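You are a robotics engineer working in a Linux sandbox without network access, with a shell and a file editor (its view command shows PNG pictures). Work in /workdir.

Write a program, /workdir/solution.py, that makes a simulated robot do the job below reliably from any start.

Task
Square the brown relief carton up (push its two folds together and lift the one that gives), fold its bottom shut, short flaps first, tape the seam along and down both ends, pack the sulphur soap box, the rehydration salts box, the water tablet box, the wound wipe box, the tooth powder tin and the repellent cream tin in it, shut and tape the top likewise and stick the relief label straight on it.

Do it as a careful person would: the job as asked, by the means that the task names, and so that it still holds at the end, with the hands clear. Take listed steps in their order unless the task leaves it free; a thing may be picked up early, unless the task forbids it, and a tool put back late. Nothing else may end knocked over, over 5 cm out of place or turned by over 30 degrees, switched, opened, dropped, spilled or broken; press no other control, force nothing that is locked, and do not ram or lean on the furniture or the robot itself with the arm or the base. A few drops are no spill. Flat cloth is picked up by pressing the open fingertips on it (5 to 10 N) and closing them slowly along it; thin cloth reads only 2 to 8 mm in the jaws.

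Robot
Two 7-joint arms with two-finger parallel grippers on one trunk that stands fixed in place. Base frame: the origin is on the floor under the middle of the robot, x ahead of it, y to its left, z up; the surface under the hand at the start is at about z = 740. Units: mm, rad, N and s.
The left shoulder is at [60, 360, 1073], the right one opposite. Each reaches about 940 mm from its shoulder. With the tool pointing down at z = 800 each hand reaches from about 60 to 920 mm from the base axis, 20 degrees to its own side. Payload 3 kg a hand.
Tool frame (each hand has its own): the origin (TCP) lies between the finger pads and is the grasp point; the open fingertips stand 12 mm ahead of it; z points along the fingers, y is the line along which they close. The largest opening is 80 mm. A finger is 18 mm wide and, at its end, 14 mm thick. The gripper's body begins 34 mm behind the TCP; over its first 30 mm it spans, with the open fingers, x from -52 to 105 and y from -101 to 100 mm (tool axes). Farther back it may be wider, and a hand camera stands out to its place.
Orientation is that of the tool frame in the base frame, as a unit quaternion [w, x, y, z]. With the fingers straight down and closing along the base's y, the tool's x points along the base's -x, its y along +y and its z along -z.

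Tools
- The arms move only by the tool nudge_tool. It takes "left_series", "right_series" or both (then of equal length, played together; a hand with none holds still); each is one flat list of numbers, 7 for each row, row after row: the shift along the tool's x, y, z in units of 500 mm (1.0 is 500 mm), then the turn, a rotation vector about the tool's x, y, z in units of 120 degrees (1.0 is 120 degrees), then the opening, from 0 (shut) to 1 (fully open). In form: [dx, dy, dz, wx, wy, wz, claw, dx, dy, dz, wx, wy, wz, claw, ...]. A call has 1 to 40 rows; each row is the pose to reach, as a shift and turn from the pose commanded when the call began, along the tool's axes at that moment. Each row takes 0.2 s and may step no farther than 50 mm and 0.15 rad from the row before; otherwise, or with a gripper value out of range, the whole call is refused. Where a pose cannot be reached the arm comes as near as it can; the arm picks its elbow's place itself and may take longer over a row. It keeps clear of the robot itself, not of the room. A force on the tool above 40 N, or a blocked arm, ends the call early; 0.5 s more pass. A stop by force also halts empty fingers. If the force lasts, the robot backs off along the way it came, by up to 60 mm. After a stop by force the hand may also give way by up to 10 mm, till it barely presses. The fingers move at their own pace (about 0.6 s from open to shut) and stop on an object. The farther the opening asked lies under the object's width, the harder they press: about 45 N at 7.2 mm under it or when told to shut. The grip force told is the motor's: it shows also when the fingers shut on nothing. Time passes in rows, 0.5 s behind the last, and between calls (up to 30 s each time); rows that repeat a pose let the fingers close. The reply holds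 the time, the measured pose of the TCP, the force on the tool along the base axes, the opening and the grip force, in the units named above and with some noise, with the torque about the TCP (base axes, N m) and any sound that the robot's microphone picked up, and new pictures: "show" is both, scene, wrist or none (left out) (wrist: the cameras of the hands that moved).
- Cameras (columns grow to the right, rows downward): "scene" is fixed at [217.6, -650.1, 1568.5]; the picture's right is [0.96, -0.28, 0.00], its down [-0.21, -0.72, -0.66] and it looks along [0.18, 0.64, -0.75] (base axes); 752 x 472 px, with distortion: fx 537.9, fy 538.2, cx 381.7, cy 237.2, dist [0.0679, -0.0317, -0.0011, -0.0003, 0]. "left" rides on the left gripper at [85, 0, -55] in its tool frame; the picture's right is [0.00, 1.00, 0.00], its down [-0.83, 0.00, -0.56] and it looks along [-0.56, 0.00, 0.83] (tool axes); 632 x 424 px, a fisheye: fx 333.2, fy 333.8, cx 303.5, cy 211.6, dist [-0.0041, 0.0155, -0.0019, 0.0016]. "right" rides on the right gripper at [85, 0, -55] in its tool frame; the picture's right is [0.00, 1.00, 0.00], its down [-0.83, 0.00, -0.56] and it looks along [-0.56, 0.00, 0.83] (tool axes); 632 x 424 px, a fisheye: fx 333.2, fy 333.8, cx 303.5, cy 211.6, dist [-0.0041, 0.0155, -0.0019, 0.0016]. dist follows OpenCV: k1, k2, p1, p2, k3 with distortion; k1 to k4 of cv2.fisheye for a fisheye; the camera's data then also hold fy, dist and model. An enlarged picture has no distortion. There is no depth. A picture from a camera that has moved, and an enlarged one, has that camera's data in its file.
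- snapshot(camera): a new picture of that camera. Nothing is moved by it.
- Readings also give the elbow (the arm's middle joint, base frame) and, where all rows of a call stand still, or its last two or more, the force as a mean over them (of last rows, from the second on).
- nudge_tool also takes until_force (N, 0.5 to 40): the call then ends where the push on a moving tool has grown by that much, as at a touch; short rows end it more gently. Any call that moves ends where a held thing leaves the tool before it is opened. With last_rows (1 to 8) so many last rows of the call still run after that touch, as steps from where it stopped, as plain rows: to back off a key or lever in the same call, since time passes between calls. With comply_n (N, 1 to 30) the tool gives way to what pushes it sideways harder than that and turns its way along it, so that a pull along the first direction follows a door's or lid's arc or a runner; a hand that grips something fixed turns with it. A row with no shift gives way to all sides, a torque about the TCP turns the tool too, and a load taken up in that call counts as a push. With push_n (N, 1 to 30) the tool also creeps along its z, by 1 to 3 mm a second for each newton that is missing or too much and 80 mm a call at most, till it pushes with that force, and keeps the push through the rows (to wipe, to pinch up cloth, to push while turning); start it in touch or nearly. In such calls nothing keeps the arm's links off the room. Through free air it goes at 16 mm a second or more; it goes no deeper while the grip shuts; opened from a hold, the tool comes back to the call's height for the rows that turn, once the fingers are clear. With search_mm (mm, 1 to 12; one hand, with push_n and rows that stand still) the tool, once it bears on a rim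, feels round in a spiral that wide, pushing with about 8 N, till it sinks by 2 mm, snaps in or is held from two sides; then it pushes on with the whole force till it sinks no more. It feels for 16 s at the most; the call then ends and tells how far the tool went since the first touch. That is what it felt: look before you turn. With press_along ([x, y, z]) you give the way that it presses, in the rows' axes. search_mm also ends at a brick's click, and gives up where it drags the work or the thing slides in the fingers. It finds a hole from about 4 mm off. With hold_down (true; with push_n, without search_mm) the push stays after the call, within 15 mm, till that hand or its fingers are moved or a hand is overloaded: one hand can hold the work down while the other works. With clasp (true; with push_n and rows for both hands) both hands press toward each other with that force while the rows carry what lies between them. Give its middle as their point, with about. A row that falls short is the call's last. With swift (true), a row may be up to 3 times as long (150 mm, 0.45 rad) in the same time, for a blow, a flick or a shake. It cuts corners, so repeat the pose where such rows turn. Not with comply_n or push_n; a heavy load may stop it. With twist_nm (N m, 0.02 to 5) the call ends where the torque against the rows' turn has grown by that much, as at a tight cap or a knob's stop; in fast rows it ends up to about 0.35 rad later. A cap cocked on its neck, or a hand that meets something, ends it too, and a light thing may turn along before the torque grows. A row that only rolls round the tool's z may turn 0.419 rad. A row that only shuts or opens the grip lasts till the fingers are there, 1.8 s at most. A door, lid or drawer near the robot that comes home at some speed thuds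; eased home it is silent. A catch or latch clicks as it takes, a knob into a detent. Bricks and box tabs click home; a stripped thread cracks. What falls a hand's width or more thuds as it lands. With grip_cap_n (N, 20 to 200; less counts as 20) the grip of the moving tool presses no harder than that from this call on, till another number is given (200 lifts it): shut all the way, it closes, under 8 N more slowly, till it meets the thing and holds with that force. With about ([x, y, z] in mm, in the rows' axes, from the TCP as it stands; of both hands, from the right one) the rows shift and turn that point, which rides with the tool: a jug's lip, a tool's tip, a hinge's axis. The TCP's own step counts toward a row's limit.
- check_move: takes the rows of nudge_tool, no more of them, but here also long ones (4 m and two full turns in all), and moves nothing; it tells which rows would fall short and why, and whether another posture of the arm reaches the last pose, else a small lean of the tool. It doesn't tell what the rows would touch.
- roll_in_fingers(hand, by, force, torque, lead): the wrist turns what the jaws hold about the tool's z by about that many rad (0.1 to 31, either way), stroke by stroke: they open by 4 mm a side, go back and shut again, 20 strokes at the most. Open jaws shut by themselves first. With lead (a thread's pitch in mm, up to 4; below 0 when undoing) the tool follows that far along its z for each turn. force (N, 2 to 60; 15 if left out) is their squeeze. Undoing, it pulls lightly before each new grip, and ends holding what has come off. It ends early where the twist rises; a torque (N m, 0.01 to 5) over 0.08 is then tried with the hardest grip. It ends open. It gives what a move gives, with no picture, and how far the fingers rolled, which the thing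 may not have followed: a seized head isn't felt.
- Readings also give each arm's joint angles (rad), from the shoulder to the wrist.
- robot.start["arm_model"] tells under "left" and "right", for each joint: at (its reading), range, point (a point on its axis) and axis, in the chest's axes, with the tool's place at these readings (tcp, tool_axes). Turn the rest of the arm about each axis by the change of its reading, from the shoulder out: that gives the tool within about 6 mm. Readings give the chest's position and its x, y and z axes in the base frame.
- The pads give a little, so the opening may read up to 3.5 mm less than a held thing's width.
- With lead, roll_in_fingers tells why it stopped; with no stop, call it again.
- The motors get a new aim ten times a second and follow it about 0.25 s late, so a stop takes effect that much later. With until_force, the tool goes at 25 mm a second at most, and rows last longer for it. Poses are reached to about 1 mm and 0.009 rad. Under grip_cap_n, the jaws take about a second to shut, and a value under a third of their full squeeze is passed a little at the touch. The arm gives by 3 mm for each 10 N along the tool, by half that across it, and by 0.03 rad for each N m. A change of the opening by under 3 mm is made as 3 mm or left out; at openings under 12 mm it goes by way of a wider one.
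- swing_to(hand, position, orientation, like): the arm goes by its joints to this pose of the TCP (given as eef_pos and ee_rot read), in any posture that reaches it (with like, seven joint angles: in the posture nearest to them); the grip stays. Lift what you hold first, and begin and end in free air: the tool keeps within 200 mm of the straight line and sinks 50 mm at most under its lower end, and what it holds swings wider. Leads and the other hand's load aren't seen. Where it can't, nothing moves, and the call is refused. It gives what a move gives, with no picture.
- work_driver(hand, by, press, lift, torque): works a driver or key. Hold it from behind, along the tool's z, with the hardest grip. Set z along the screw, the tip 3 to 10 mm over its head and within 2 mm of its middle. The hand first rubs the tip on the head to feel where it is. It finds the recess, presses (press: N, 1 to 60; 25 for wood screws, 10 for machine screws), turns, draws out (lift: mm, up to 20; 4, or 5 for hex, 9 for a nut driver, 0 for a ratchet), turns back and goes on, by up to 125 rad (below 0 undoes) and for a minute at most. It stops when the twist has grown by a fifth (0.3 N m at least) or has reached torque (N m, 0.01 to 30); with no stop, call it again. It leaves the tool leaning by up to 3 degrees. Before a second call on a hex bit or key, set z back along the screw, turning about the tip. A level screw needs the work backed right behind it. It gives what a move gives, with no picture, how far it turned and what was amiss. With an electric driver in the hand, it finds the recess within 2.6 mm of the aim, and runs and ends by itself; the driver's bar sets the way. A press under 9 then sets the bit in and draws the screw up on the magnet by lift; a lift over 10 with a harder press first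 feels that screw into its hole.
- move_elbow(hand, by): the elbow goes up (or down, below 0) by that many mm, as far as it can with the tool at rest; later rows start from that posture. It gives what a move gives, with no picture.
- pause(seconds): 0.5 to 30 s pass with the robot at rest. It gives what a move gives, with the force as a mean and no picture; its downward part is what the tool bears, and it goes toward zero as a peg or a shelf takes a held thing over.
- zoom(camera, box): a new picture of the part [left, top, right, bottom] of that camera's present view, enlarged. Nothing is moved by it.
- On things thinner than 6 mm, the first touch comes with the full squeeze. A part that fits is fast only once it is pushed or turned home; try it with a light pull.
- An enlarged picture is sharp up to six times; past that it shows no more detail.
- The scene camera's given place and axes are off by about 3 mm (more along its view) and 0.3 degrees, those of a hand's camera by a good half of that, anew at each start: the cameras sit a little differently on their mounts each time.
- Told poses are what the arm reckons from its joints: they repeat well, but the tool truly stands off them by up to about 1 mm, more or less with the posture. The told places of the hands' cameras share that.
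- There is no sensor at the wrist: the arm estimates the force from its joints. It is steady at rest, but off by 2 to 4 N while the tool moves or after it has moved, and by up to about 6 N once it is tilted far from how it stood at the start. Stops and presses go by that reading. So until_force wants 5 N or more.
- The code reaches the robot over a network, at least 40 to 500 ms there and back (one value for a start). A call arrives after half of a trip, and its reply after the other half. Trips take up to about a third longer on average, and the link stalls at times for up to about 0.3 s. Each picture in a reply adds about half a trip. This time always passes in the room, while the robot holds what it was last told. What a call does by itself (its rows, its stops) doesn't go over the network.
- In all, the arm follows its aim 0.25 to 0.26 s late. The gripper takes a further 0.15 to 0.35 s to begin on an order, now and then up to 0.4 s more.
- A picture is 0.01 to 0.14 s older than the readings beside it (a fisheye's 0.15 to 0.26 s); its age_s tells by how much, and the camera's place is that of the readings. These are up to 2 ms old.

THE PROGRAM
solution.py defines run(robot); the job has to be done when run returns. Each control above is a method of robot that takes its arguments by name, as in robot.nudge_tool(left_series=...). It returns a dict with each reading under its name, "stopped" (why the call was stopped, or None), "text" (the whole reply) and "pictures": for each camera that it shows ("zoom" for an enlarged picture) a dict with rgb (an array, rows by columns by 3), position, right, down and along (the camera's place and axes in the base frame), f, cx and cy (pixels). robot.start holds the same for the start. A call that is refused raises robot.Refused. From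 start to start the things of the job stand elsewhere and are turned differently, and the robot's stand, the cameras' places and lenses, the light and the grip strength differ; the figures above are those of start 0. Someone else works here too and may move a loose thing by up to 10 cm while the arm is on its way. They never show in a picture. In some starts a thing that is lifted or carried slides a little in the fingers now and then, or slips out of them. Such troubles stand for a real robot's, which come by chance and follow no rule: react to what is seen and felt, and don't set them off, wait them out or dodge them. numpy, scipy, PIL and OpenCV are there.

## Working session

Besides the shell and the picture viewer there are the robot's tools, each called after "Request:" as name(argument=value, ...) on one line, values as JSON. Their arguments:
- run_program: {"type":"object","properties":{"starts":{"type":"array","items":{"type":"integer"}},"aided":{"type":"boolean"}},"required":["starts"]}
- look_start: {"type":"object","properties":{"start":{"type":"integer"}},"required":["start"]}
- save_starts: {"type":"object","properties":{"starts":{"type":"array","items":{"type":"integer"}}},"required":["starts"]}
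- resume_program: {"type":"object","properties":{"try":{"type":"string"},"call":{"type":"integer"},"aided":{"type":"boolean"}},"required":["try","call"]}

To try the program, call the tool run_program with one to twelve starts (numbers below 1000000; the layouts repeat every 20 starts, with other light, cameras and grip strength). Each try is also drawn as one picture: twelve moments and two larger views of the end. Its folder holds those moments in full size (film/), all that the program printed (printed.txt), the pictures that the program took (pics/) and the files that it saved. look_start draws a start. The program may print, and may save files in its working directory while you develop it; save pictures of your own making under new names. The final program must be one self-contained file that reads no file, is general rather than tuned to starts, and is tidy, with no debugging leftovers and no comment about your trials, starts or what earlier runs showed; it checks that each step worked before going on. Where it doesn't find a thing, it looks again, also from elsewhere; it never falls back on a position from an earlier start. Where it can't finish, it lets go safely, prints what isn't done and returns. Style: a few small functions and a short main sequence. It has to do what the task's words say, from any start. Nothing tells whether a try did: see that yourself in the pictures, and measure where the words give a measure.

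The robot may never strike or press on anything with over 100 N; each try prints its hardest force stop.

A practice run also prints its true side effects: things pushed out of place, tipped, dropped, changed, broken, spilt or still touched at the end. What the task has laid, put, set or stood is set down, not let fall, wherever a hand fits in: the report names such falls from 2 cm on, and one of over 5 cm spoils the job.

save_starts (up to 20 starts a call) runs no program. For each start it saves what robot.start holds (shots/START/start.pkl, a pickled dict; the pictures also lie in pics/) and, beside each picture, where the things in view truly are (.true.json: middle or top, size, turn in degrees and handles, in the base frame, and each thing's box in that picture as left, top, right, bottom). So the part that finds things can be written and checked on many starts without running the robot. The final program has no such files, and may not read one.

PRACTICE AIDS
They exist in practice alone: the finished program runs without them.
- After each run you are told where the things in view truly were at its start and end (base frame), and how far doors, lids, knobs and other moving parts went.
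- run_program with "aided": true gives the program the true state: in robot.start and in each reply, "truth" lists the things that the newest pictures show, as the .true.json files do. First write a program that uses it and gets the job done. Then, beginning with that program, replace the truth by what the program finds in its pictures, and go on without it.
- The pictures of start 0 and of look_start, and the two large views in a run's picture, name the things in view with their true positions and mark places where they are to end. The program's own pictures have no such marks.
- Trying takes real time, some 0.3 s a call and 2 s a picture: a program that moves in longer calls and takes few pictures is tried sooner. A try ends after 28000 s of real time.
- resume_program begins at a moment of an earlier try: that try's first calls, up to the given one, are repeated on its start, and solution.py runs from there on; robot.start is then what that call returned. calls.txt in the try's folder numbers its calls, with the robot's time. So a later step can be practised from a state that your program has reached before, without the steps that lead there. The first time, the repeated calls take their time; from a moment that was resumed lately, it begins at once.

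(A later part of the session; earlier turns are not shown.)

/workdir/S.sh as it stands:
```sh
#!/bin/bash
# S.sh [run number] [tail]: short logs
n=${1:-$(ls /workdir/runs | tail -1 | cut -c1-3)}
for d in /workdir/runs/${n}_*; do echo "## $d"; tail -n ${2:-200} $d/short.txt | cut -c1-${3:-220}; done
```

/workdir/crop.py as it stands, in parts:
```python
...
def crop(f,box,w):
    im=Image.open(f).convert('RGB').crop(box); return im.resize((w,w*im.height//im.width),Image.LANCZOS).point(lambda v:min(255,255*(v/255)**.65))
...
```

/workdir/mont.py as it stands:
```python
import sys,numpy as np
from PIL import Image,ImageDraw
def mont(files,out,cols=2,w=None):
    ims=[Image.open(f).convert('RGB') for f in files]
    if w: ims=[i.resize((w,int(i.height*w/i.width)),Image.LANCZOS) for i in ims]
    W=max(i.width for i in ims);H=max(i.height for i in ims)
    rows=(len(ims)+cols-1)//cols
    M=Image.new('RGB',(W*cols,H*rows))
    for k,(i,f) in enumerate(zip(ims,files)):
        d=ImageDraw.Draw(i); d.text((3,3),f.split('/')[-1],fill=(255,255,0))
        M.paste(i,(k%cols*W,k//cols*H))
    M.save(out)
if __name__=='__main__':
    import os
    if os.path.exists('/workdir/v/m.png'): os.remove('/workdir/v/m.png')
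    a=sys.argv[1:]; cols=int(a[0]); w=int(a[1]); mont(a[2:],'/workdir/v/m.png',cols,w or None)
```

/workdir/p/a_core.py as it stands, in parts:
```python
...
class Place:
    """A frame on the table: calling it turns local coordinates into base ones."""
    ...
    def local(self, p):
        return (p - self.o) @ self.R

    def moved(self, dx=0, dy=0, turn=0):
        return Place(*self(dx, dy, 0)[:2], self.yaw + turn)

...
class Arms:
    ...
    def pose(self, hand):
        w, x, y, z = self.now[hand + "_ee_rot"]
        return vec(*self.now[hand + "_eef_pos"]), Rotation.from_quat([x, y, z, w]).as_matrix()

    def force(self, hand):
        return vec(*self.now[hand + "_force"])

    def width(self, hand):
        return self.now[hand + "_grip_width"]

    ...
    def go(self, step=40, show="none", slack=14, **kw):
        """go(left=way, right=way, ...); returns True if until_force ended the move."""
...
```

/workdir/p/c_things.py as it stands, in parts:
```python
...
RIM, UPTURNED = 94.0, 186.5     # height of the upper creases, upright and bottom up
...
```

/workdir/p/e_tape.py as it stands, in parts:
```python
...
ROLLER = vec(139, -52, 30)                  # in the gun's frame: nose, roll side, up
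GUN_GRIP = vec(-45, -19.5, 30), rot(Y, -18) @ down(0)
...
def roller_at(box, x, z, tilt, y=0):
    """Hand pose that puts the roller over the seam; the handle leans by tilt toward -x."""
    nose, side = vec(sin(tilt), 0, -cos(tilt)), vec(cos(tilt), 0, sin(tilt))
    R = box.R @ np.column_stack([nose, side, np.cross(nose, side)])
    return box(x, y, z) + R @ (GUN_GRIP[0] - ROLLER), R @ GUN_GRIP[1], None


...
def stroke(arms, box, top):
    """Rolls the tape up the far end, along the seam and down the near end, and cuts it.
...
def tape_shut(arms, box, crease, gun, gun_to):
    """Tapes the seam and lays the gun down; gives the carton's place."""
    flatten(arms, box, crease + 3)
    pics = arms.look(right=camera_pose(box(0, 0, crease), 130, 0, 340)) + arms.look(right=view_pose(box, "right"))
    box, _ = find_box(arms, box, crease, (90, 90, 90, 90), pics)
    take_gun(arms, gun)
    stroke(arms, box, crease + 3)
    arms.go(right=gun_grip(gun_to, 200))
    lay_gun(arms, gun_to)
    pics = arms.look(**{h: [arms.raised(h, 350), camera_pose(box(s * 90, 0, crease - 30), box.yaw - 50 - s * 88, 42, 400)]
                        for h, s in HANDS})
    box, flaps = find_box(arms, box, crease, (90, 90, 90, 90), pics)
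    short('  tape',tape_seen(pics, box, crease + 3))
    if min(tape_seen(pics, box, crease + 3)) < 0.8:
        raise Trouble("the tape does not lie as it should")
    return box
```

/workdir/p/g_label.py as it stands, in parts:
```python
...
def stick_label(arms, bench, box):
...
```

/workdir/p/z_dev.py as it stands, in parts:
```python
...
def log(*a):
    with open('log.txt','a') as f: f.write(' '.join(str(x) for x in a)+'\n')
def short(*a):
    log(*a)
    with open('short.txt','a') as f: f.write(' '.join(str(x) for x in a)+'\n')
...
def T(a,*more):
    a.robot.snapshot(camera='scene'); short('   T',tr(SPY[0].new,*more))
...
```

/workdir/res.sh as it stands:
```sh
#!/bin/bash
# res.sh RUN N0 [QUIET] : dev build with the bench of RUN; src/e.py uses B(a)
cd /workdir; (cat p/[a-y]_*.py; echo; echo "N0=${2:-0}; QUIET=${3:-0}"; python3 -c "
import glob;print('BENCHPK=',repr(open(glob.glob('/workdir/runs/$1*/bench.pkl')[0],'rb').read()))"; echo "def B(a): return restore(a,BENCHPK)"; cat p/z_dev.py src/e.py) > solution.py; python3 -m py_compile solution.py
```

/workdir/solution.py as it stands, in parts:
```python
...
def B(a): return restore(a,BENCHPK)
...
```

```bash
cd /workdir && sed -n '/> stroke/,/lay_gun/p' runs/081_start3/log.txt | cut -c1-150; echo; sed -n '/> stroke/,/lay_gun/p' runs/073_start3/log.txt | cut -c1-150 | head -14; ls runs/081_start3/pics | tail -8; python3 mont.py 2 632 $(ls runs/081_start3/pics/*.png | tail -3 | head -2)
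```

```text
> stroke @233
234[725] r[367,-656,1013] F[0,-1,-5] w22.1 q[0.0,-0.6,-0.9,2.7,-0.3,0.6,-0.6] 
235[729]S r[632,-344,1214] F[5,4,-5] w22.1 q[-0.7,0.7,0.7,1.1,0.7,2.2,1.2] 
236[732] r[601,-114,967] F[6,2,-4] w22.1 q[-0.4,0.8,0.6,1.6,0.7,1.5,0.9] 
237[737] r[567,-140,1038] F[5,3,-4] w22.1 q[-0.5,0.5,0.7,1.8,0.8,1.6,0.9] 
   237 TEXT ['heard: rip, snap, rip']
238[740] r[526,-172,1034] F[7,4,3] w22.1 q[-0.6,0.4,0.7,2.0,0.8,1.6,0.8] 
   238 TEXT ['heard: rip']
239[742] l[332,-100,942] F[1,0,2] q[-0.6,-0.5,1.8,2.5,0.2,0.2,0.8] 
240[745] r[439,-239,1034] F[3,4,1] w22.1 q[-0.7,0.1,0.6,2.2,0.8,1.8,0.6] 
   240 TEXT ['heard: snap']
241[748] l[513,-140,887] F[0,-1,1] q[-1.7,-0.6,2.5,1.9,0.8,0.4,-0.7] 
242[749] l[513,-141,854] F[0,-1,2] q[-1.7,-0.7,2.5,1.9,1.0,0.4,-0.7] 
243[751] l[513,-141,849] F[-3,-1,16] q[-1.7,-0.7,2.5,1.9,1.0,0.4,-0.8] 
244[753] r[404,-266,1034] F[5,5,4] w22.1 q[-0.8,0.0,0.6,2.3,0.7,1.8,0.5] 
245[757] r[268,-369,969] F[6,3,-6] w22.1 q[-0.9,-0.0,0.3,2.7,0.6,1.8,-0.8] 
246[760] r[263,-372,900] F[2,2,-3] w23.1 q[-0.9,0.2,0.3,2.7,0.5,1.6,-0.9] 
247[761] r[285,-355,929] F[3,2,-5] w23.1 q[-0.9,0.1,0.3,2.7,0.6,1.7,-0.6] 
248[762] r[294,-348,937] F[2,1,-4] w23.1 q[-0.8,0.1,0.3,2.7,0.6,1.7,-0.6] 
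249[764] r[300,-344,943] F[2,2,-4] w23.5 q[-0.8,0.1,0.3,2.7,0.6,1.7,-0.5] 
250[764] r[307,-339,947] F[2,2,-3] w23.5 q[-0.8,0.0,0.3,2.6,0.6,1.7,-0.4] 
251[766] r[313,-334,953] F[0,0,-1] w23.5 q[-0.8,0.0,0.4,2.6,0.6,1.7,-0.3] 
252[768] r[323,-326,1051] F[6,3,-3] w22.4 q[-0.8,-0.2,0.4,2.5,0.7,2.0,0.0] 
253[771] l[394,-17,965] F[0,-4,2] q[-1.3,0.1,2.1,2.6,-0.3,0.3,0.1] 
254[773] r[568,-392,1059] F[4,2,-5] w22.1 q[-0.7,0.6,0.5,1.6,0.5,2.1,0.7] 
255[776] r[384,-522,969] F[0,0,-4] w22.1 q[-0.7,-0.5,0.2,2.9,0.5,0.5,-0.9] 
> lay_gun @255

> stroke @82
83[276] r[373,-654,1020] F[0,0,-3] w22.1 q[-0.3,-0.4,-0.5,2.7,0.0,0.6,-0.8] 
84[280]S r[628,-356,1214] F[6,4,-5] w21.8 q[-0.7,0.6,0.6,1.2,0.7,2.2,1.1] 
85[284] r[611,-127,1060] F[6,4,-5] w21.8 q[-0.4,0.6,0.6,1.6,0.8,1.6,1.0] 
86[289] r[577,-150,1132] F[9,6,1] w22.8 q[-0.5,0.4,0.6,1.8,0.9,1.7,0.9] 
   86 TEXT ['heard: rip, rip, rip']
87[292] r[533,-179,1129] F[5,5,6] w22.1 q[-0.6,0.2,0.6,1.9,0.9,1.8,0.9] 
   87 TEXT ['heard: rip']
88[294] l[341,-91,1037] F[-1,-3,3] q[0.9,-0.1,0.2,2.4,-0.7,0.5,1.3] 
89[297] r[441,-239,1129] F[4,5,4] w22.1 q[-0.7,-0.1,0.5,2.2,0.9,2.0,0.7] 
   89 TEXT ['heard: rip, rip']
90[300] l[522,-145,979] F[0,0,2] q[0.9,0.4,-0.1,1.9,0.2,0.5,-0.3] 
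91[301] l[522,-146,947] F[-1,-2,1] q[0.9,0.4,-0.1,1.9,0.2,0.4,-0.3] 
92[303] l[523,-146,943] F[-2,-3,14] q[0.9,0.4,-0.1,1.9,0.2,0.4,-0.3] 
277_right.json
277_right.png
309_left.json
309_left.png
309_right.json
309_right.png
310_scene.json
310_scene.png
```

View /workdir/v/m.png

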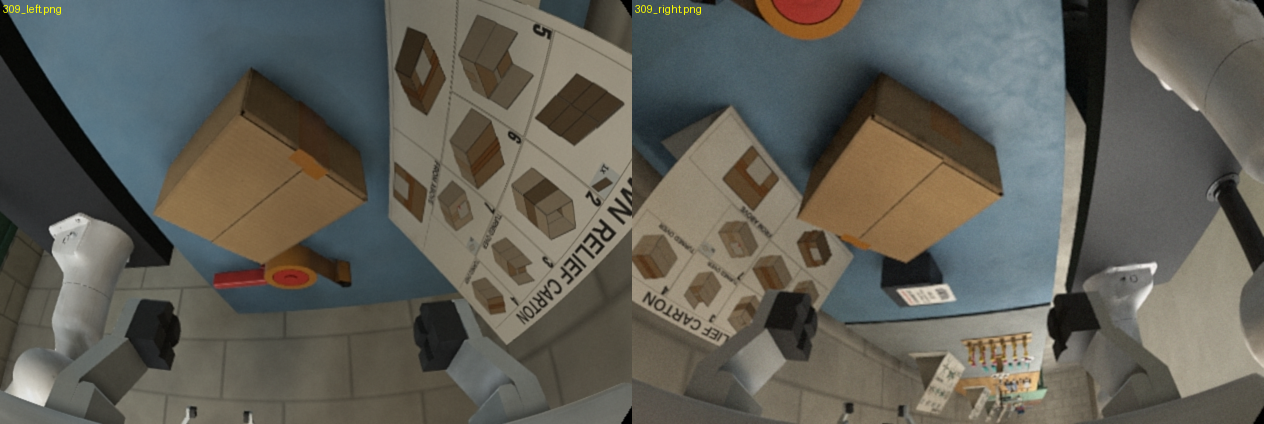

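```bash
cd /workdir && cat > src/e.py <<'EOF'
def main(a):
    box=Place(470,-216,37.3); top=97
    def mv(*way,step=6,show='none'):
        a.go(right=[roller_at(box, x, top + z, *rest) for x, z, *rest in way], step=step,show=show)
        short(way[-1],np.round(a.force('right')),np.round(a.now['right_torque'],2),np.round(a.force('left')),a.width('right'))
    a.aim['right']=(*roller_at(box,135,top-55,0)[:2],0)
    mv((130,-55,0),show='both')
    for w in ((124,-55,0),(119,-55,0),(117.5,-44,0),(116,-33,0),(114.5,-22,0),(113,-11,0),(112,-4,0),(111,8,0),(106,13,0),(102,14,3)):
        mv(w,show='wrist' if w[1] in(-55,-33,-4,14) else 'none')
    T(a,'carton')
EOF
./res.sh 073 236 1
```

```text
(no output)
```

Request:
resume_program(try="081_start3", call=236, aided=true)

```text
start 3: the program ran to its end; ended at 743 s after 12 calls; force stops 0; side effects: relief carton back top is still touched; relief carton front top is still touched; relief gun is still touched; picture: runs/082_start3/film.png
truly, at the start (base frame, mm): brown relief carton middle [403.0, -85.0, 742.0], turned -90.0 degrees; sulphur soap box middle [290.0, 134.0, 754.0], turned 53.0 degrees; brown relief carton inside top [363.0, -85.0, 838.0], turned -90.0 degrees; rehydration salts box middle [424.0, 316.0, 756.0], turned 82.0 degrees; water tablet box middle [286.0, 251.0, 752.0], turned -121.0 degrees; wound wipe box middle [397.0, 193.0, 755.0], turned 33.0 degrees; tooth powder tin middle [543.0, 265.0, 757.0], turned -21.0 degrees; repellent cream tin middle [629.0, 251.0, 754.0], turned -128.0 degrees; relief label middle [516.0, 116.0, 815.0], turned -90.0 degrees; carton leaflet middle [757.0, -180.0, 873.0], turned -90.0 degrees; brown relief carton left top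 flap middle [493.0, -70.0, 749.0], turned to 0.0 degrees (shut 90.0, open 0.0); brown relief carton front top flap middle [497.0, -85.0, 742.0], turned to 0.0 degrees (shut 90.0, open 0.0); brown relief carton back top flap middle [497.0, -275.0, 752.0], turned to 0.0 degrees (shut 90.0, open 0.0); label feeder middle [544.0, 116.0, 777.0], turned -90.0 degrees; brown relief carton left wall middle [403.0, -70.0, 749.0], turned to 2.0 degrees (shut 90.0, open 0.0); brown relief carton back wall middle [403.0, -275.0, 752.0], turned to 178.0 degrees (shut 90.0, open 0.0)
truly, at the end (base frame, mm): brown relief carton middle [414.0, -135.0, 787.0], turned 37.0 degrees; sulphur soap box middle [478.0, -155.0, 761.0], turned 35.0 degrees; brown relief carton inside top [472.0, -213.0, 748.0], turned 37.0 degrees; rehydration salts box middle [463.0, -277.0, 763.0], turned 36.0 degrees; water tablet box middle [408.0, -207.0, 759.0], turned 36.0 degrees; wound wipe box middle [534.0, -225.0, 762.0], turned 37.0 degrees; tooth powder tin middle [410.0, -207.0, 788.0], turned -98.0 degrees; repellent cream tin middle [479.0, -152.0, 789.0], turned -106.0 degrees; relief label middle [516.0, 116.0, 815.0], turned -90.0 degrees; brown relief carton left top flap middle [420.0, -253.0, 829.0], turned to 90.0 degrees (shut 90.0, open 0.0); brown relief carton left wall middle [380.0, -281.0, 787.0], turned to 91.1 degrees (shut 90.0, open 0.0); red tape gun middle [587.0, -134.0, 993.0], turned -14.0 degrees; brown relief carton back top flap middle [497.0, -254.0, 833.0], turned to 90.2 degrees (shut 90.0, open 0.0); brown relief carton front top flap middle [443.0, -174.0, 833.0], turned to 90.2 degrees (shut 90.0, open 0.0); brown relief carton left bottom flap middle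 [420.0, -253.0, 745.0], turned to 89.8 degrees (shut 90.0, open 0.0); brown relief carton back wall middle [526.0, -293.0, 787.0], turned to 88.9 degrees (shut 90.0, open 0.0)
truly, parts that move: brown relief carton left top flap turns from 90 (shut) to 0 (open) degrees: 0 at the start, 0 to 104.3 on the way, 90 at the end; brown relief carton front top flap turns from 90 (shut) to 0 (open) degrees: 0 at the start, -59.7 to 90.7 on the way, 90.2 at the end; brown relief carton back top flap turns from 90 (shut) to 0 (open) degrees: 0 at the start, -65.8 to 90.2 on the way, 90.2 at the end; brown relief carton left wall turns from 90 (shut) to 0 (open) degrees: 2 at the start, 2 to 91.2 on the way, 91.1 at the end; brown relief carton back wall turns from 90 (shut) to 0 (open) degrees: 178 at the start, 88.9 to 178 on the way, 88.9 at the end; brown relief carton right top flap turns from 90 (shut) to 0 (open) degrees: 0 at the start, 0 to 104.8 on the way, 90 at the end; brown relief carton right wall turns from 90 (shut) to 0 (open) degrees: 91.2 at the start, 91.1 to 91.2 on the way, 91.1 at the end; brown relief carton left bottom flap turns from 90 (shut) to 0 (open) degrees: 89.8 at the start, 89.8 to 89.8 on the way, 89.8 at the end
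```

```bash
cd /workdir && ./S.sh 082 30 200; ls runs/082_start3/pics/*.png;  python3 mont.py 3 520 $(ls runs/082_start3/pics/*right.png | tail -6)
```

```text
## /workdir/runs/082_start3
(130, -55, 0) [ 6.  3. -4.] [0.2  0.25 0.57] [ 1. -1. 14.] 22.1
   238 TEXT ['heard: rip']
(124, -55, 0) [ 9.  5. -5.] [ 0.5  -0.18  0.59] [ 1. -1. 14.] 22.1
(119, -55, 0) [ 9.  6. -4.] [ 0.57 -0.26  0.61] [ 1. -1. 14.] 22.4
   240 TEXT ['heard: snap, rip']
(117.5, -44, 0) [ 9.  6. -4.] [ 0.39 -0.39  0.65] [ 1. -1. 14.] 22.4
(116, -33, 0) [ 9.  6. -3.] [ 0.43 -0.41  0.62] [ 1. -1. 14.] 22.4
(114.5, -22, 0) [ 8.  6. -4.] [ 0.51 -0.44  0.56] [ 1. -1. 14.] 22.8
   243 TEXT ['heard: rip']
(113, -11, 0) [ 8.  6. -4.] [ 0.41 -0.36  0.54] [ 1. -1. 14.] 22.8
(112, -4, 0) [ 8.  6. -4.] [ 0.56 -0.42  0.5 ] [ 1. -2. 14.] 23.1
(111, 8, 0) [ 7.  6. -0.] [-0.03  0.    0.69] [ 1. -1. 14.] 22.8
(106, 13, 0) [ 4.  5. -2.] [-0.23  0.18  0.57] [ 2. -2. 13.] 22.1
(102, 14, 3) [ 4.  4. -3.] [-0.14  0.33  0.5 ] [ 1. -1. 14.] 22.1
   T C[414,-135,787] y37 t90 I[472,-213,748] ftf 90 ktf 90 kw 89 lbf 90 ltf 90 lw 91
runs/082_start3/pics/285_right.png
runs/082_start3/pics/285_scene.png
runs/082_start3/pics/286_right.png
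runs/082_start3/pics/287_right.png
runs/082_start3/pics/289_right.png
runs/082_start3/pics/292_right.png
runs/082_start3/pics/295_right.png
runs/082_start3/pics/296_scene.png
```

View /workdir/v/m.png

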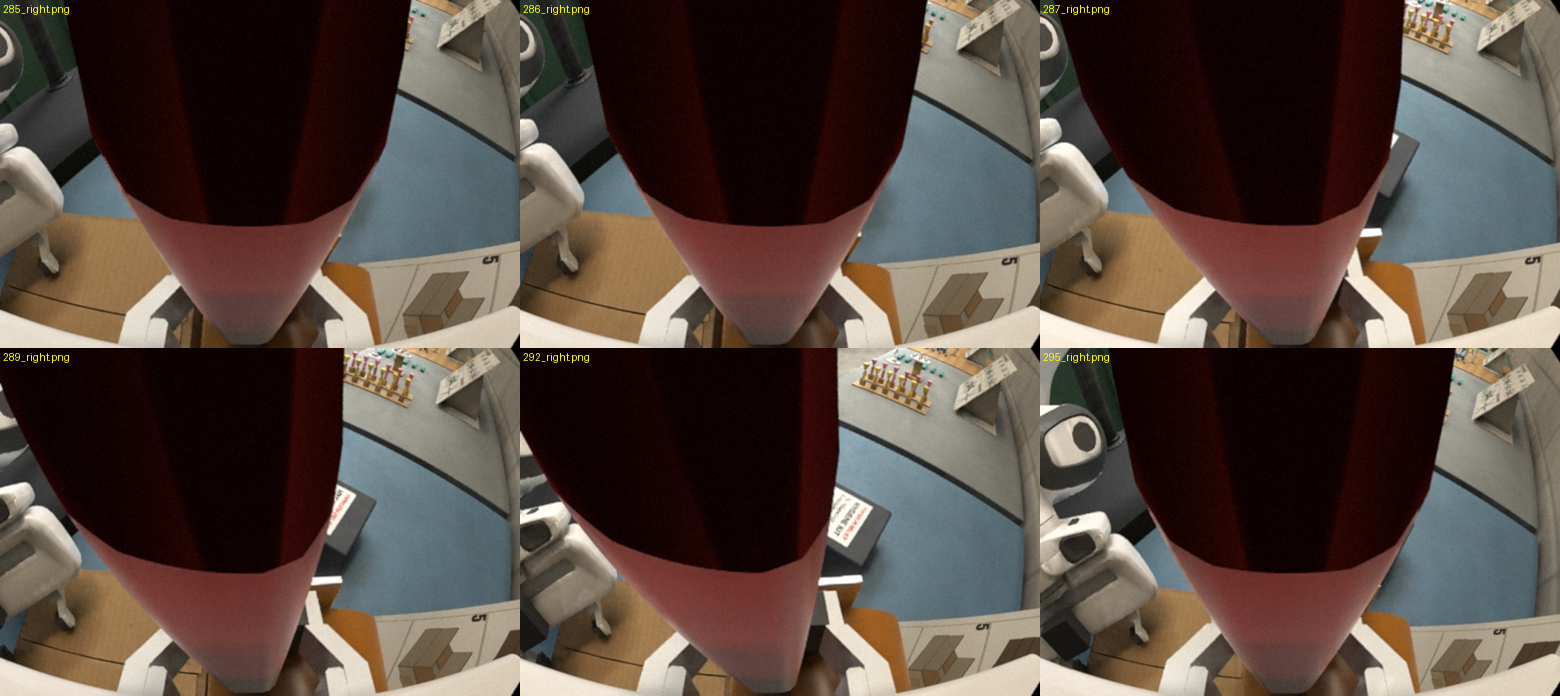

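```bash
cd /workdir && for r in runs/0[3-7]*; do n=$(grep -c "heard" $r/log.txt 2>/dev/null); [ "${n:-0}" -gt 0 ] && echo "$r: $(grep heard $r/log.txt | sed 's/.*heard: //; s/.\]//' | tr '\n' '|' | cut -c1-200)"; done; python3 - <<'EOF'
from PIL import Image
im=Image.open('/workdir/runs/081_start3/pics/309_left.png').crop((240,90,390,220)).resize((750,650),Image.BICUBIC); im.save('/workdir/v/m.png')
EOF
```

```text
runs/030_start8: rip|
runs/031_start8: rip|rip|rip|rip|
runs/032_start8: rip|rip, rip|rip, rip|
runs/033_start8: rip|
runs/036_start8: rip, rip, rip|
runs/037_start8: rip, rip|rip, rip, rip, rip|rip, rip, rip|rip|
runs/038_start8: rip|rip|rip, rip, rip|rip|rip|rip|snap|
runs/052_start8: rip, rip|rip|snap|
runs/053_start8: rip, rip, rip|rip|rip|
runs/054_start8: rip, rip|rip, rip, rip|rip|rip|rip, snap, rip|snap|
runs/064_start3: rip, rip, rip|rip, rip, rip|rip|rip|
runs/066_start3: rip|rip, rip, rip|rip, rip, rip|rip|rip|snap|
runs/068_start3: rip|rip|snap|
runs/071_start3: snap, rip|rip|snap|
runs/072_start3: rip|rip|snap|
runs/073_start3: rip, rip, rip|rip|rip, rip|rip|rip, rip|rip|snap|
```

View /workdir/v/m.png

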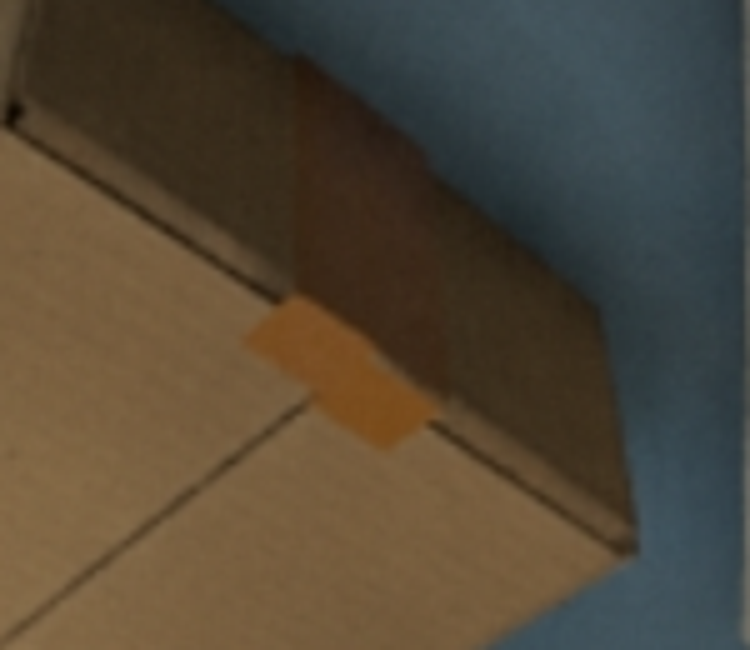

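```bash
cd /workdir && for r in 052 054; do echo "## $r"; sed -n '/^def main/,$p' runs/${r}*/solution.py | cut -c1-220 | tail -22; cut -c1-110 runs/${r}*/log.txt | grep -v "^ *J\|^ *[a-z]* *C\[" | tail -26; done; grep -B3 -A1 "snap, rip" runs/071*/log.txt | cut -c1-120; sed -n '/^def main/,$p' runs/071*/solution.py | cut -c1-220 | tail -12
```

```text
## 052
def main(a):
    box=Place(473,-286,30); gun=Place(429,-653,2); top=96.5
    a.go(left=box.tips((0,250,280),down(-90),80),right=gun_grip(gun,300,60))
    a.go(right=[gun_grip(gun,50)]); a.go(right=gun_grip(gun),step=15); a.grip('right',0)
    a.go(right=gun_grip(gun,40),step=10); a.go(right=gun_grip(gun,250))
    go=a.go
    def g2(**kw):
        if 'right' in kw: kw['show']='scene'
        r=go(**kw)
        if 'right' in kw: log('    ',np.round(a.now['right_joint angles'],1).tolist(),a.now['right_elbow'])
        return r
    a.go=g2
    stroke(a,box,top); parts(a,more=['gun'])
     [-0.5, 0.7, 0.6, 1.7, 0.7, 1.6, 0.9] [302.1, -451.9, 1272.0]
231[939] r[606,-207,965] F[3,1,-2] w22.0 
     [-0.6, 0.7, 0.6, 1.7, 0.7, 1.6, 0.8] [300.0, -452.1, 1274.0]
232[942] r[604,-209,1012] F[2,2,-2] w22.0 
     [-0.6, 0.6, 0.6, 1.7, 0.7, 1.6, 0.9] [282.1, -448.0, 1296.1]
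233[945] r[589,-217,1036] F[0,1,-1] w22.0 
     [-0.6, 0.5, 0.6, 1.8, 0.7, 1.6, 0.9] [264.2, -444.0, 1313.0]
234[949] r[544,-244,1033] F[2,2,2] w22.0 
   234 TEXT ['heard: rip, rip']
     [-0.7, 0.4, 0.6, 2.0, 0.8, 1.7, 0.8] [232.0, -439.0, 1339.1]
235[951] l[348,-156,942] F[1,-1,0] 
   235 TEXT ['heard: rip']
236[955] r[441,-303,1034] F[2,1,10] w22.0 
     [-0.8, 0.1, 0.6, 2.3, 0.8, 1.8, 0.5] [162.1, -406.2, 1380.0]
237[958] l[526,-215,884] F[1,2,0] 
238[959] l[526,-216,851] F[1,0,0] 
239[961] l[526,-216,849] F[-1,4,15] 
240[964] r[402,-325,1034] F[2,2,6] w22.0 
   240 TEXT ['heard: snap']
     [-0.9, 0.0, 0.5, 2.4, 0.7, 1.9, 0.5] [141.1, -391.0, 1387.9]
241[970] r[265,-405,990] F[-13,-9,28] w22.0 
     [-1.0, -0.1, 0.2, 2.7, 0.5, 1.9, -0.6] [104.9, -394.1, 1395.3]
242[972] r[263,-406,988] F[-7,-4,22] w22.0 
     [-1.0, -0.1, 0.2, 2.7, 0.5, 1.9, -0.6] [103.9, -394.9, 1395.1]
243[974] r[256,-412,967] F[0,0,-1] w22.6 in row 6 (right hand): the force on the tool passed its limit at 40 N
TROUBLE stopped in row 6 (right hand): the force on the tool passed its limit at 40 N (the readings are from a
## 054
def main(a):
    box=Place(473,-286,30); gun=Place(429,-653,2); top=96.5
    a.go(left=box.tips((0,250,280),down(-90),80),right=gun_grip(gun,300,60))
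    flatten(a,box,top); parts(a,'scene')
    c=a.robot.truth['brown relief carton']; box=Place(*c['centre'][:2],c['yaw']).moved(0,-95.5)
    a.go(right=[gun_grip(gun,50)]); a.go(right=gun_grip(gun),step=15); a.grip('right',0)
    a.go(right=gun_grip(gun,40),step=10); a.go(right=gun_grip(gun,250))
    stroke(a,box,top); parts(a,'scene',more=['gun'])
    a.go(right=[gun_grip(gun,200),gun_grip(gun,20)])
    a.go(right=gun_grip(gun,1),step=5); a.grip('right',60); a.go(right=gun_grip(gun,200)); parts(a,'scene',more=['gun'])
    peek(a,'scene',box(0,0,70),90)
238[951] r[541,-249,1033] F[0,2,2] w22.0 
   238 TEXT ['heard: rip, rip']
239[953] l[356,-153,942] F[2,0,0] 
240[957] r[436,-306,1034] F[1,1,4] w22.0 
   240 TEXT ['heard: rip, rip, rip']
241[959] l[525,-219,884] F[1,2,1] 
242[961] l[524,-220,853] F[1,0,0] 
243[963] l[524,-220,849] F[-4,6,14] 
244[966] r[397,-326,1035] F[1,0,3] w22.0 
   244 TEXT ['heard: rip']
245[971] r[261,-399,983] F[-1,1,0] w22.0 
   245 TEXT ['heard: rip']
246[973] r[262,-398,983] F[-4,-1,0] w22.0 
247[976] r[264,-397,934] F[-4,-2,0] w22.0 
   247 TEXT ['heard: rip, snap, rip']
248[978] r[277,-389,944] F[-6,-1,0] w22.3 
   248 TEXT ['heard: snap']
249[980] r[308,-374,1052] F[-1,1,-3] w22.0 
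250[983] l[426,-79,962] F[2,0,0] 
251[985] r[540,-476,1059] F[0,1,-1] w22.0 
   T C[424,-204,787] y29 t90 | ftf 90 | ktf 90 | kw 88 | ltf 90 | lw 92 | red tape gun [554,-466,1013] y-113 t
253[990] r[385,-673,789] F[1,0,-6] w22.0 
254[992] r[384,-673,771] F[1,0,-3] w22.0 
255[994] r[384,-673,771] F[1,0,-1] 
256[996] r[385,-673,970] F[1,0,-2] 
   T C[424,-204,787] y29 t90 | ftf 90 | ktf 90 | kw 88 | ltf 90 | lw 92 | red tape gun [430,-654,769] y2 t0  |
105[334] r[248,-334,1051] F[3,1,-4] w22.8 q[-0.8,-0.4,0.1,2.8,0.7,2.0,-0.5] 
1 [-121.2    1.7  -17.5] [ 2.9 -0.9 -3.6] 22.8
106[335] r[250,-332,1039] F[2,2,-4] w23.1 q[-0.8,-0.4,0.2,2.8,0.7,2.0,-0.6] 
   106 TEXT ['heard: snap, rip']
2 [-119.     1.5  -29.6] [ 3.  -0.1 -3.7] 23.1
    move((-135,-66,52)); st('off')
    move((-135,-66,43),(-145,-30,30),(-145,20,0),(-145,20,0),(-145,20,0)); st('upright')
    for y,t,x0,x1 in ((-60,58,-124,-118),(55,62,-121,-121)):
        move((-135,-10,t,y),(-128,-10,t,y)); st('free',t)
        move((x0,-10,t,y),step=3); st('in')
        for k in range(1,5):
            move((x0+(x1-x0)*k/4,-10-k*15,t,y),step=4); st(k)
        move((-135,-70,t,y),(-145,-30,30,y),(-145,20,0,y),(-145,20,0,y)); st('upright')
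    move((-60, 40, 0, -200), step=25)
    a.go(right=gun_grip(Place(420,-635,0),200)); lay_gun(a,Place(420,-635,0))
    a.go(left=a.shifted('left',vec(0,100,100)))
    a.look(right=[a.raised('right',350),camera_pose(box(-111,0,160),box.yaw+25,45,300)])
```

```bash
cd /workdir && cat > src/e.py <<'EOF'
def main(a):
    box=Place(470,-216,37.3); top=97
    a.aim['right']=(*roller_at(box,102,top+14,3)[:2],0)
    def st(*w):
        p,R=a.pose('right'); G=R@GUN_GRIP[1].T
        short(*w,np.round(box.local(p-G@(GUN_GRIP[0]-ROLLER))-top*Z,1),np.round(a.force('right'),1),np.round(box.R.T@a.now['right_torque'],2))
    st('start')
    for z in (12,10,9,8):
        a.go(right=roller_at(box,102,top+z,3)); st(z)
    for x in range(90,-10,-15):
        a.go(right=roller_at(box,x,top+8,3),step=8); st(x)
    a.go(right=roller_at(box,0,top+20,3),step=8); st('off')
    a.robot.zoom(camera='scene',box=[300,150,560,330])
EOF
./res.sh 073 237 1
```

```text
(no output)
```

Request:
resume_program(try="081_start3", call=237)

```text
start 3: the program ran to its end; ended at 748 s after 13 calls; force stops 0; side effects: relief carton back top is still touched; relief carton front top is still touched; relief gun is still touched; picture: runs/083_start3/film.png
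truly, at the start (base frame, mm): brown relief carton middle [403.0, -85.0, 742.0], turned -90.0 degrees; sulphur soap box middle [290.0, 134.0, 754.0], turned 53.0 degrees; brown relief carton inside top [363.0, -85.0, 838.0], turned -90.0 degrees; rehydration salts box middle [424.0, 316.0, 756.0], turned 82.0 degrees; water tablet box middle [286.0, 251.0, 752.0], turned -121.0 degrees; wound wipe box middle [397.0, 193.0, 755.0], turned 33.0 degrees; tooth powder tin middle [543.0, 265.0, 757.0], turned -21.0 degrees; repellent cream tin middle [629.0, 251.0, 754.0], turned -128.0 degrees; relief label middle [516.0, 116.0, 815.0], turned -90.0 degrees; carton leaflet middle [757.0, -180.0, 873.0], turned -90.0 degrees; brown relief carton left top flap middle [493.0, -70.0, 749.0], turned to 0.0 degrees (shut 90.0, open 0.0); brown relief carton front top flap middle [497.0, -85.0, 742.0], turned to 0.0 degrees (shut 90.0, open 0.0); brown relief carton back top flap middle [497.0, -275.0, 752.0], turned to 0.0 degrees (shut 90.0, open 0.0); label feeder middle [544.0, 116.0, 777.0], turned -90.0 degrees; brown relief carton left wall middle [403.0, -70.0, 749.0], turned to 2.0 degrees (shut 90.0, open 0.0); brown relief carton back wall middle [403.0, -275.0, 752.0], turned to 178.0 degrees (shut 90.0, open 0.0)
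truly, at the end (base frame, mm): brown relief carton middle [414.0, -135.0, 787.0], turned 37.0 degrees; relief label middle [516.0, 116.0, 815.0], turned -90.0 degrees; brown relief carton left top flap middle [420.0, -253.0, 829.0], turned to 90.0 degrees (shut 90.0, open 0.0); brown relief carton left wall middle [380.0, -281.0, 787.0], turned to 91.1 degrees (shut 90.0, open 0.0); red tape gun middle [507.0, -196.0, 1000.0], turned -11.0 degrees; brown relief carton back top flap middle [498.0, -254.0, 833.0], turned to 90.2 degrees (shut 90.0, open 0.0); brown relief carton front top flap middle [443.0, -174.0, 833.0], turned to 90.2 degrees (shut 90.0, open 0.0); brown relief carton back wall middle [526.0, -293.0, 787.0], turned to 88.9 degrees (shut 90.0, open 0.0); brown relief carton right top flap middle [521.0, -175.0, 829.0], turned to 90.0 degrees (shut 90.0, open 0.0); brown relief carton right wall middle [560.0, -148.0, 787.0], turned to 91.1 degrees (shut 90.0, open 0.0); carton leaflet middle [757.0, -180.0, 873.0], turned -90.0 degrees; label feeder middle [544.0, 116.0, 777.0], turned -90.0 degrees
truly, parts that move: brown relief carton left top flap turns from 90 (shut) to 0 (open) degrees: 0 at the start, 0 to 90 on the way, 90 at the end; brown relief carton front top flap turns from 90 (shut) to 0 (open) degrees: 0 at the start, 0 to 90.2 on the way, 90.2 at the end; brown relief carton back top flap turns from 90 (shut) to 0 (open) degrees: 0 at the start, 0 to 90.3 on the way, 90.2 at the end; brown relief carton left wall turns from 90 (shut) to 0 (open) degrees: 2 at the start, 2 to 91.1 on the way, 91.1 at the end; brown relief carton back wall turns from 90 (shut) to 0 (open) degrees: 178 at the start, 88.9 to 178 on the way, 88.9 at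 the end; brown relief carton right top flap turns from 90 (shut) to 0 (open) degrees: 90 at the start, 90 to 90 on the way, 90 at the end; brown relief carton right wall turns from 90 (shut) to 0 (open) degrees: 91.1 at the start, 91.1 to 91.1 on the way, 91.1 at the end
```

```bash
cd /workdir && ./S.sh 083 30 200; ls runs/083_start3/pics/*.png;  python3 mont.py 1 700 $(ls runs/083_start3/pics/*.png | tail -1)
```

```text
## /workdir/runs/083_start3
start [99.1  1.6 15.1] [ 5.   3.1 -3.5] [0.18 0.18 0.57]
12 [99.3  2.2 13.4] [ 5.1  3.  -3.6] [0.17 0.08 0.6 ]
10 [99.3  1.9 12.1] [5.  2.6 0.9] [0.26 0.23 0.59]
9 [99.3  1.9 12.1] [5.4 2.8 3.5] [0.25 0.23 0.6 ]
8 [99.2  2.  12. ] [5.8 3.  6.3] [0.24 0.28 0.59]
90 [87.7  1.4 11.9] [6.1 4.8 6.2] [0.13 0.2  0.58]
75 [73.   1.8 12. ] [6.3 4.5 6.9] [0.02 0.29 0.71]
60 [58.   1.8 11.8] [6.  3.9 7.7] [0.16 0.34 0.62]
45 [43.3  1.6 11.7] [6.6 4.4 7.9] [0.02 0.14 0.62]
30 [27.7  1.8 12. ] [5.  4.1 7.8] [0.07 0.25 0.43]
   247 TEXT ['heard: snap']
15 [12.3  1.5 11.6] [6.  3.9 7.2] [0.07 0.34 0.47]
0 [-1.6  1.2 11.7] [5.3 4.3 8.1] [0.07 0.16 0.42]
off [-3.   1.6 21.9] [ 4.6  3.5 -3. ] [0.01 0.27 0.39]
runs/083_start3/pics/299_zoom.png
```

View /workdir/v/m.png

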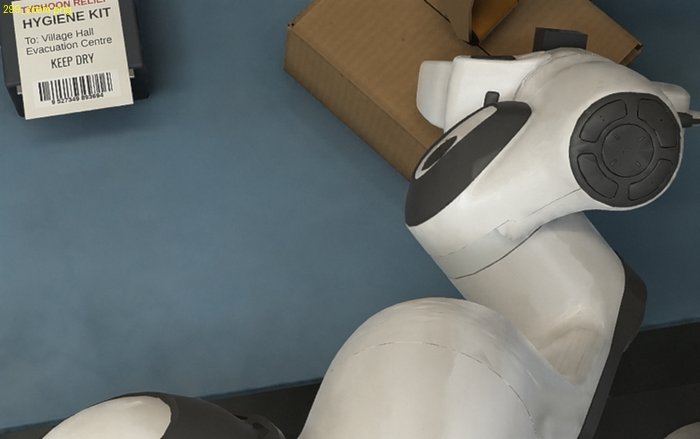

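```bash
cd /workdir && cat > src/e.py <<'EOF'
def main(a):
    box=Place(470,-216,37.3); top=97
    a.aim['right']=(*roller_at(box,102,top+14,3)[:2],0)
    def st(*w):
        p,R=a.pose('right'); G=R@GUN_GRIP[1].T
        short(*w,np.round(box.local(p-G@(GUN_GRIP[0]-ROLLER))-top*Z,1),np.round(a.force('right'),1),np.round(box.R.T@a.now['right_torque'],2))
    a.go(right=roller_at(box,102,top+14,3,5))
    a.go(right=roller_at(box,102,top+9,3,5)); st()
    for x in range(90,-10,-15):
        a.go(right=roller_at(box,x,top+9,3,5),step=8); st(x)
    a.go(right=roller_at(box,0,top+20,3),step=8); st('off')
    a.robot.zoom(camera='scene',box=[360,80,560,220])
EOF
./res.sh 073 237 1
```

```text
(no output)
```

Request:
resume_program(try="081_start3", call=237)

```text
start 3: the program ran to its end; ended at 747 s after 11 calls; force stops 0; side effects: relief carton back top is still touched; relief carton front top is still touched; relief gun is still touched; picture: runs/084_start3/film.png
truly, at the start (base frame, mm): brown relief carton middle [403.0, -85.0, 742.0], turned -90.0 degrees; sulphur soap box middle [290.0, 134.0, 754.0], turned 53.0 degrees; brown relief carton inside top [363.0, -85.0, 838.0], turned -90.0 degrees; rehydration salts box middle [424.0, 316.0, 756.0], turned 82.0 degrees; water tablet box middle [286.0, 251.0, 752.0], turned -121.0 degrees; wound wipe box middle [397.0, 193.0, 755.0], turned 33.0 degrees; tooth powder tin middle [543.0, 265.0, 757.0], turned -21.0 degrees; repellent cream tin middle [629.0, 251.0, 754.0], turned -128.0 degrees; relief label middle [516.0, 116.0, 815.0], turned -90.0 degrees; carton leaflet middle [757.0, -180.0, 873.0], turned -90.0 degrees; brown relief carton left top flap middle [493.0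, -70.0, 749.0], turned to 0.0 degrees (shut 90.0, open 0.0); brown relief carton front top flap middle [497.0, -85.0, 742.0], turned to 0.0 degrees (shut 90.0, open 0.0); brown relief carton back top flap middle [497.0, -275.0, 752.0], turned to 0.0 degrees (shut 90.0, open 0.0); label feeder middle [544.0, 116.0, 777.0], turned -90.0 degrees; brown relief carton left wall middle [403.0, -70.0, 749.0], turned to 2.0 degrees (shut 90.0, open 0.0); brown relief carton back wall middle [403.0, -275.0, 752.0], turned to 178.0 degrees (shut 90.0, open 0.0)
truly, at the end (base frame, mm): brown relief carton middle [414.0, -135.0, 787.0], turned 37.0 degrees; relief label middle [516.0, 116.0, 815.0], turned -90.0 degrees; brown relief carton left top flap middle [420.0, -253.0, 829.0], turned to 90.0 degrees (shut 90.0, open 0.0); brown relief carton left wall middle [380.0, -281.0, 787.0], turned to 91.1 degrees (shut 90.0, open 0.0); red tape gun middle [506.0, -196.0, 1000.0], turned -11.0 degrees; brown relief carton back top flap middle [498.0, -254.0, 833.0], turned to 90.2 degrees (shut 90.0, open 0.0); brown relief carton front top flap middle [443.0, -174.0, 833.0], turned to 90.2 degrees (shut 90.0, open 0.0); brown relief carton back wall middle [526.0, -293.0, 787.0], turned to 88.9 degrees (shut 90.0, open 0.0); brown relief carton right top flap middle [521.0, -175.0, 829.0], turned to 90.0 degrees (shut 90.0, open 0.0); brown relief carton right wall middle [560.0, -148.0, 787.0], turned to 91.1 degrees (shut 90.0, open 0.0); carton leaflet middle [757.0, -180.0, 873.0], turned -90.0 degrees; label feeder middle [544.0, 116.0, 777.0], turned -90.0 degrees
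truly, parts that move: brown relief carton left top flap turns from 90 (shut) to 0 (open) degrees: 0 at the start, 0 to 90 on the way, 90 at the end; brown relief carton front top flap turns from 90 (shut) to 0 (open) degrees: 0 at the start, 0 to 90.3 on the way, 90.2 at the end; brown relief carton back top flap turns from 90 (shut) to 0 (open) degrees: 0 at the start, 0 to 90.2 on the way, 90.2 at the end; brown relief carton left wall turns from 90 (shut) to 0 (open) degrees: 2 at the start, 2 to 91.1 on the way, 91.1 at the end; brown relief carton back wall turns from 90 (shut) to 0 (open) degrees: 178 at the start, 88.9 to 178 on the way, 88.9 at the end; brown relief carton right top flap turns from 90 (shut) to 0 (open) degrees: 90 at the start, 90 to 90 on the way, 90 at the end; brown relief carton right wall turns from 90 (shut) to 0 (open) degrees: 91.1 at the start, 91.1 to 91.1 on the way, 91.1 at the end
```

```bash
cd /workdir && ./S.sh 084 30 200; python3 mont.py 1 700 $(ls runs/084_start3/pics/*.png | tail -1)
```

```text
## /workdir/runs/084_start3
   239 TEXT ['heard: rip']
[99.4  7.2 12.2] [5.2 3.7 2.2] [0.35 0.16 0.53]
90 [87.4  6.5 11.9] [5.7 4.4 3.6] [0.18 0.24 0.57]
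   241 TEXT ['heard: rip']
75 [72.   6.9 12. ] [6.3 4.8 4.2] [0.24 0.42 0.64]
   242 TEXT ['heard: rip']
60 [57.5  6.9 11.9] [5.5 3.7 3.6] [0.47 0.18 0.65]
45 [41.9  6.5 11.7] [4.3 4.2 3.6] [0.17 0.14 0.52]
   244 TEXT ['heard: rip']
30 [26.7  6.6 11.8] [4.7 5.3 5.1] [0.31 0.44 0.48]
   245 TEXT ['heard: rip']
15 [12.   6.8 11.8] [3.8 5.4 4.3] [0.29 0.25 0.56]
   246 TEXT ['heard: rip']
0 [-2.7  6.6 11.8] [4.  3.8 3.3] [0.33 0.12 0.43]
off [-3.2  2.1 21.2] [ 4.8  3.1 -4.8] [0.18 0.17 0.58]
```

View /workdir/v/m.png

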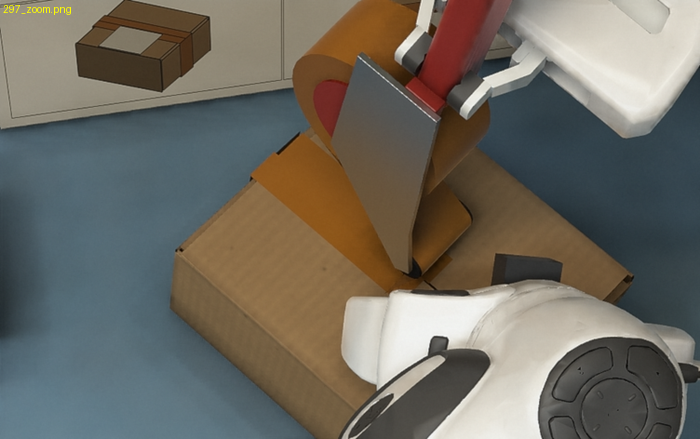

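```bash
cd /workdir && python3 - <<'EOF'
s=open('p/e_tape.py').read()
s=s.replace("    stroke(arms, box, crease + 3)\n","    stroke(arms, box.moved(0, 5), crease + 3)\n")
open('p/e_tape.py','w').write(s)
EOF
cat > src/e.py <<'EOF'
def main(a):
    b=B(a); gun=b.gun; box=Place(470,-214,37)
    box=tape_shut(a,box,RIM,b.park,gun)
    stick_label(a,b,box)
    log('DONE')
EOF
./res.sh 073 214 0
```

```text
(no output)
```

Request:
resume_program(try="081_start3", call=214, aided=true)

```text
start 3: the program ran to its end; ended at 858 s after 75 calls; force stops 0; side effects: none; picture: runs/085_start3/film.png
truly, at the start (base frame, mm): brown relief carton middle [403.0, -85.0, 742.0], turned -90.0 degrees; sulphur soap box middle [290.0, 134.0, 754.0], turned 53.0 degrees; brown relief carton inside top [363.0, -85.0, 838.0], turned -90.0 degrees; rehydration salts box middle [424.0, 316.0, 756.0], turned 82.0 degrees; water tablet box middle [286.0, 251.0, 752.0], turned -121.0 degrees; wound wipe box middle [397.0, 193.0, 755.0], turned 33.0 degrees; tooth powder tin middle [543.0, 265.0, 757.0], turned -21.0 degrees; repellent cream tin middle [629.0, 251.0, 754.0], turned -128.0 degrees; relief label middle [516.0, 116.0, 815.0], turned -90.0 degrees; carton leaflet middle [757.0, -180.0, 873.0], turned -90.0 degrees; brown relief carton left top flap middle [493.0, -70.0, 749.0], turned to 0.0 degrees (shut 90.0, open 0.0); brown relief carton front top flap middle [497.0, -85.0, 742.0], turned to 0.0 degrees (shut 90.0, open 0.0); brown relief carton back top flap middle [497.0, -275.0, 752.0], turned to 0.0 degrees (shut 90.0, open 0.0); label feeder middle [544.0, 116.0, 777.0], turned -90.0 degrees; brown relief carton left wall middle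 [403.0, -70.0, 749.0], turned to 2.0 degrees (shut 90.0, open 0.0); brown relief carton back wall middle [403.0, -275.0, 752.0], turned to 178.0 degrees (shut 90.0, open 0.0)
truly, at the end (base frame, mm): brown relief carton middle [484.0, -118.0, 787.0], turned -17.0 degrees; relief label middle [471.0, -167.0, 835.0], turned -107.0 degrees; brown relief carton back top flap middle [437.0, -256.0, 833.0], turned to 90.0 degrees (shut 90.0, open 0.0); brown relief carton left top flap middle [393.0, -192.0, 829.0], turned to 89.9 degrees (shut 90.0, open 0.0); brown relief carton front top flap middle [470.0, -164.0, 833.0], turned to 90.2 degrees (shut 90.0, open 0.0)
truly, parts that move: brown relief carton left top flap turns from 90 (shut) to 0 (open) degrees: 0 at the start, 0 to 104.3 on the way, 89.9 at the end; brown relief carton front top flap turns from 90 (shut) to 0 (open) degrees: 0 at the start, -59.7 to 90.7 on the way, 90.2 at the end; brown relief carton back top flap turns from 90 (shut) to 0 (open) degrees: 0 at the start, -65.8 to 90.2 on the way, 90 at the end; brown relief carton left wall turns from 90 (shut) to 0 (open) degrees: 2 at the start, 2 to 91.2 on the way, 91.1 at the end; brown relief carton back wall turns from 90 (shut) to 0 (open) degrees: 178 at the start, 88.9 to 178 on the way, 88.9 at the end; brown relief carton right top flap turns from 90 (shut) to 0 (open) degrees: 0 at the start, 0 to 104.8 on the way, 89.9 at the end; brown relief carton right wall turns from 90 (shut) to 0 (open) degrees: 91.2 at the start, 91.1 to 91.2 on the way, 91.1 at the end; brown relief carton left bottom flap turns from 90 (shut) to 0 (open) degrees: 89.8 at the start, 89.8 to 89.8 on the way, 89.8 at the end
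```

```bash
cd /workdir && ./S.sh 085 30 260
```

```text
## /workdir/runs/085_start3
> flatten @214
  fit@225 carton (470,-215,36.7) [1, 95, 94, 94, 92] 0.83 | C[414,-135,787] y37 t90 ftf 90 kbf 90 ktf 90 kw 89 lbf 90 ltf 90 lw 91 rbf 90 rtf 90
> take_gun @225
  fit@228 gun (411,-637,0.1)  0.95 | 
  fit@230 gun (411,-635,1.2)  0.89 | [410,-637,769] y0 t0
> stroke @233
   237 TEXT ['heard: rip, snap, rip, rip']
   238 TEXT ['heard: rip']
   240 TEXT ['heard: rip, rip']
   244 TEXT ['heard: rip']
   245 TEXT ['heard: rip']
   246 TEXT ['heard: rip, snap, rip']
   248 TEXT ['heard: snap']
> lay_gun @252
  fit@258 carton (471,-215,38.0) [2, 97, 94, 93, 98] 0.98 | C[414,-135,787] y37 t90 ftf 90 ktf 90 ltf 90 lw 91 rtf 90 rw 91
  tape (np.float64(1.0), np.float64(1.0), np.float64(1.0))
> turn_shut_carton @258
  fit@263 carton (455,-211,-17.3) [1, 97, 102, 95, 93] 0.97 | C[484,-118,787] y-17 t90 ftf 90 ktf 90 ltf 90
> take_label @263
  fit@265 relief label (516,115,0.1)  0.87 | [516,116,815] y-90 t0
> lay_label @270
  fit@289 relief label (470,-168,-17.2)  0.88 | [471,-167,835] y-107 t0
```

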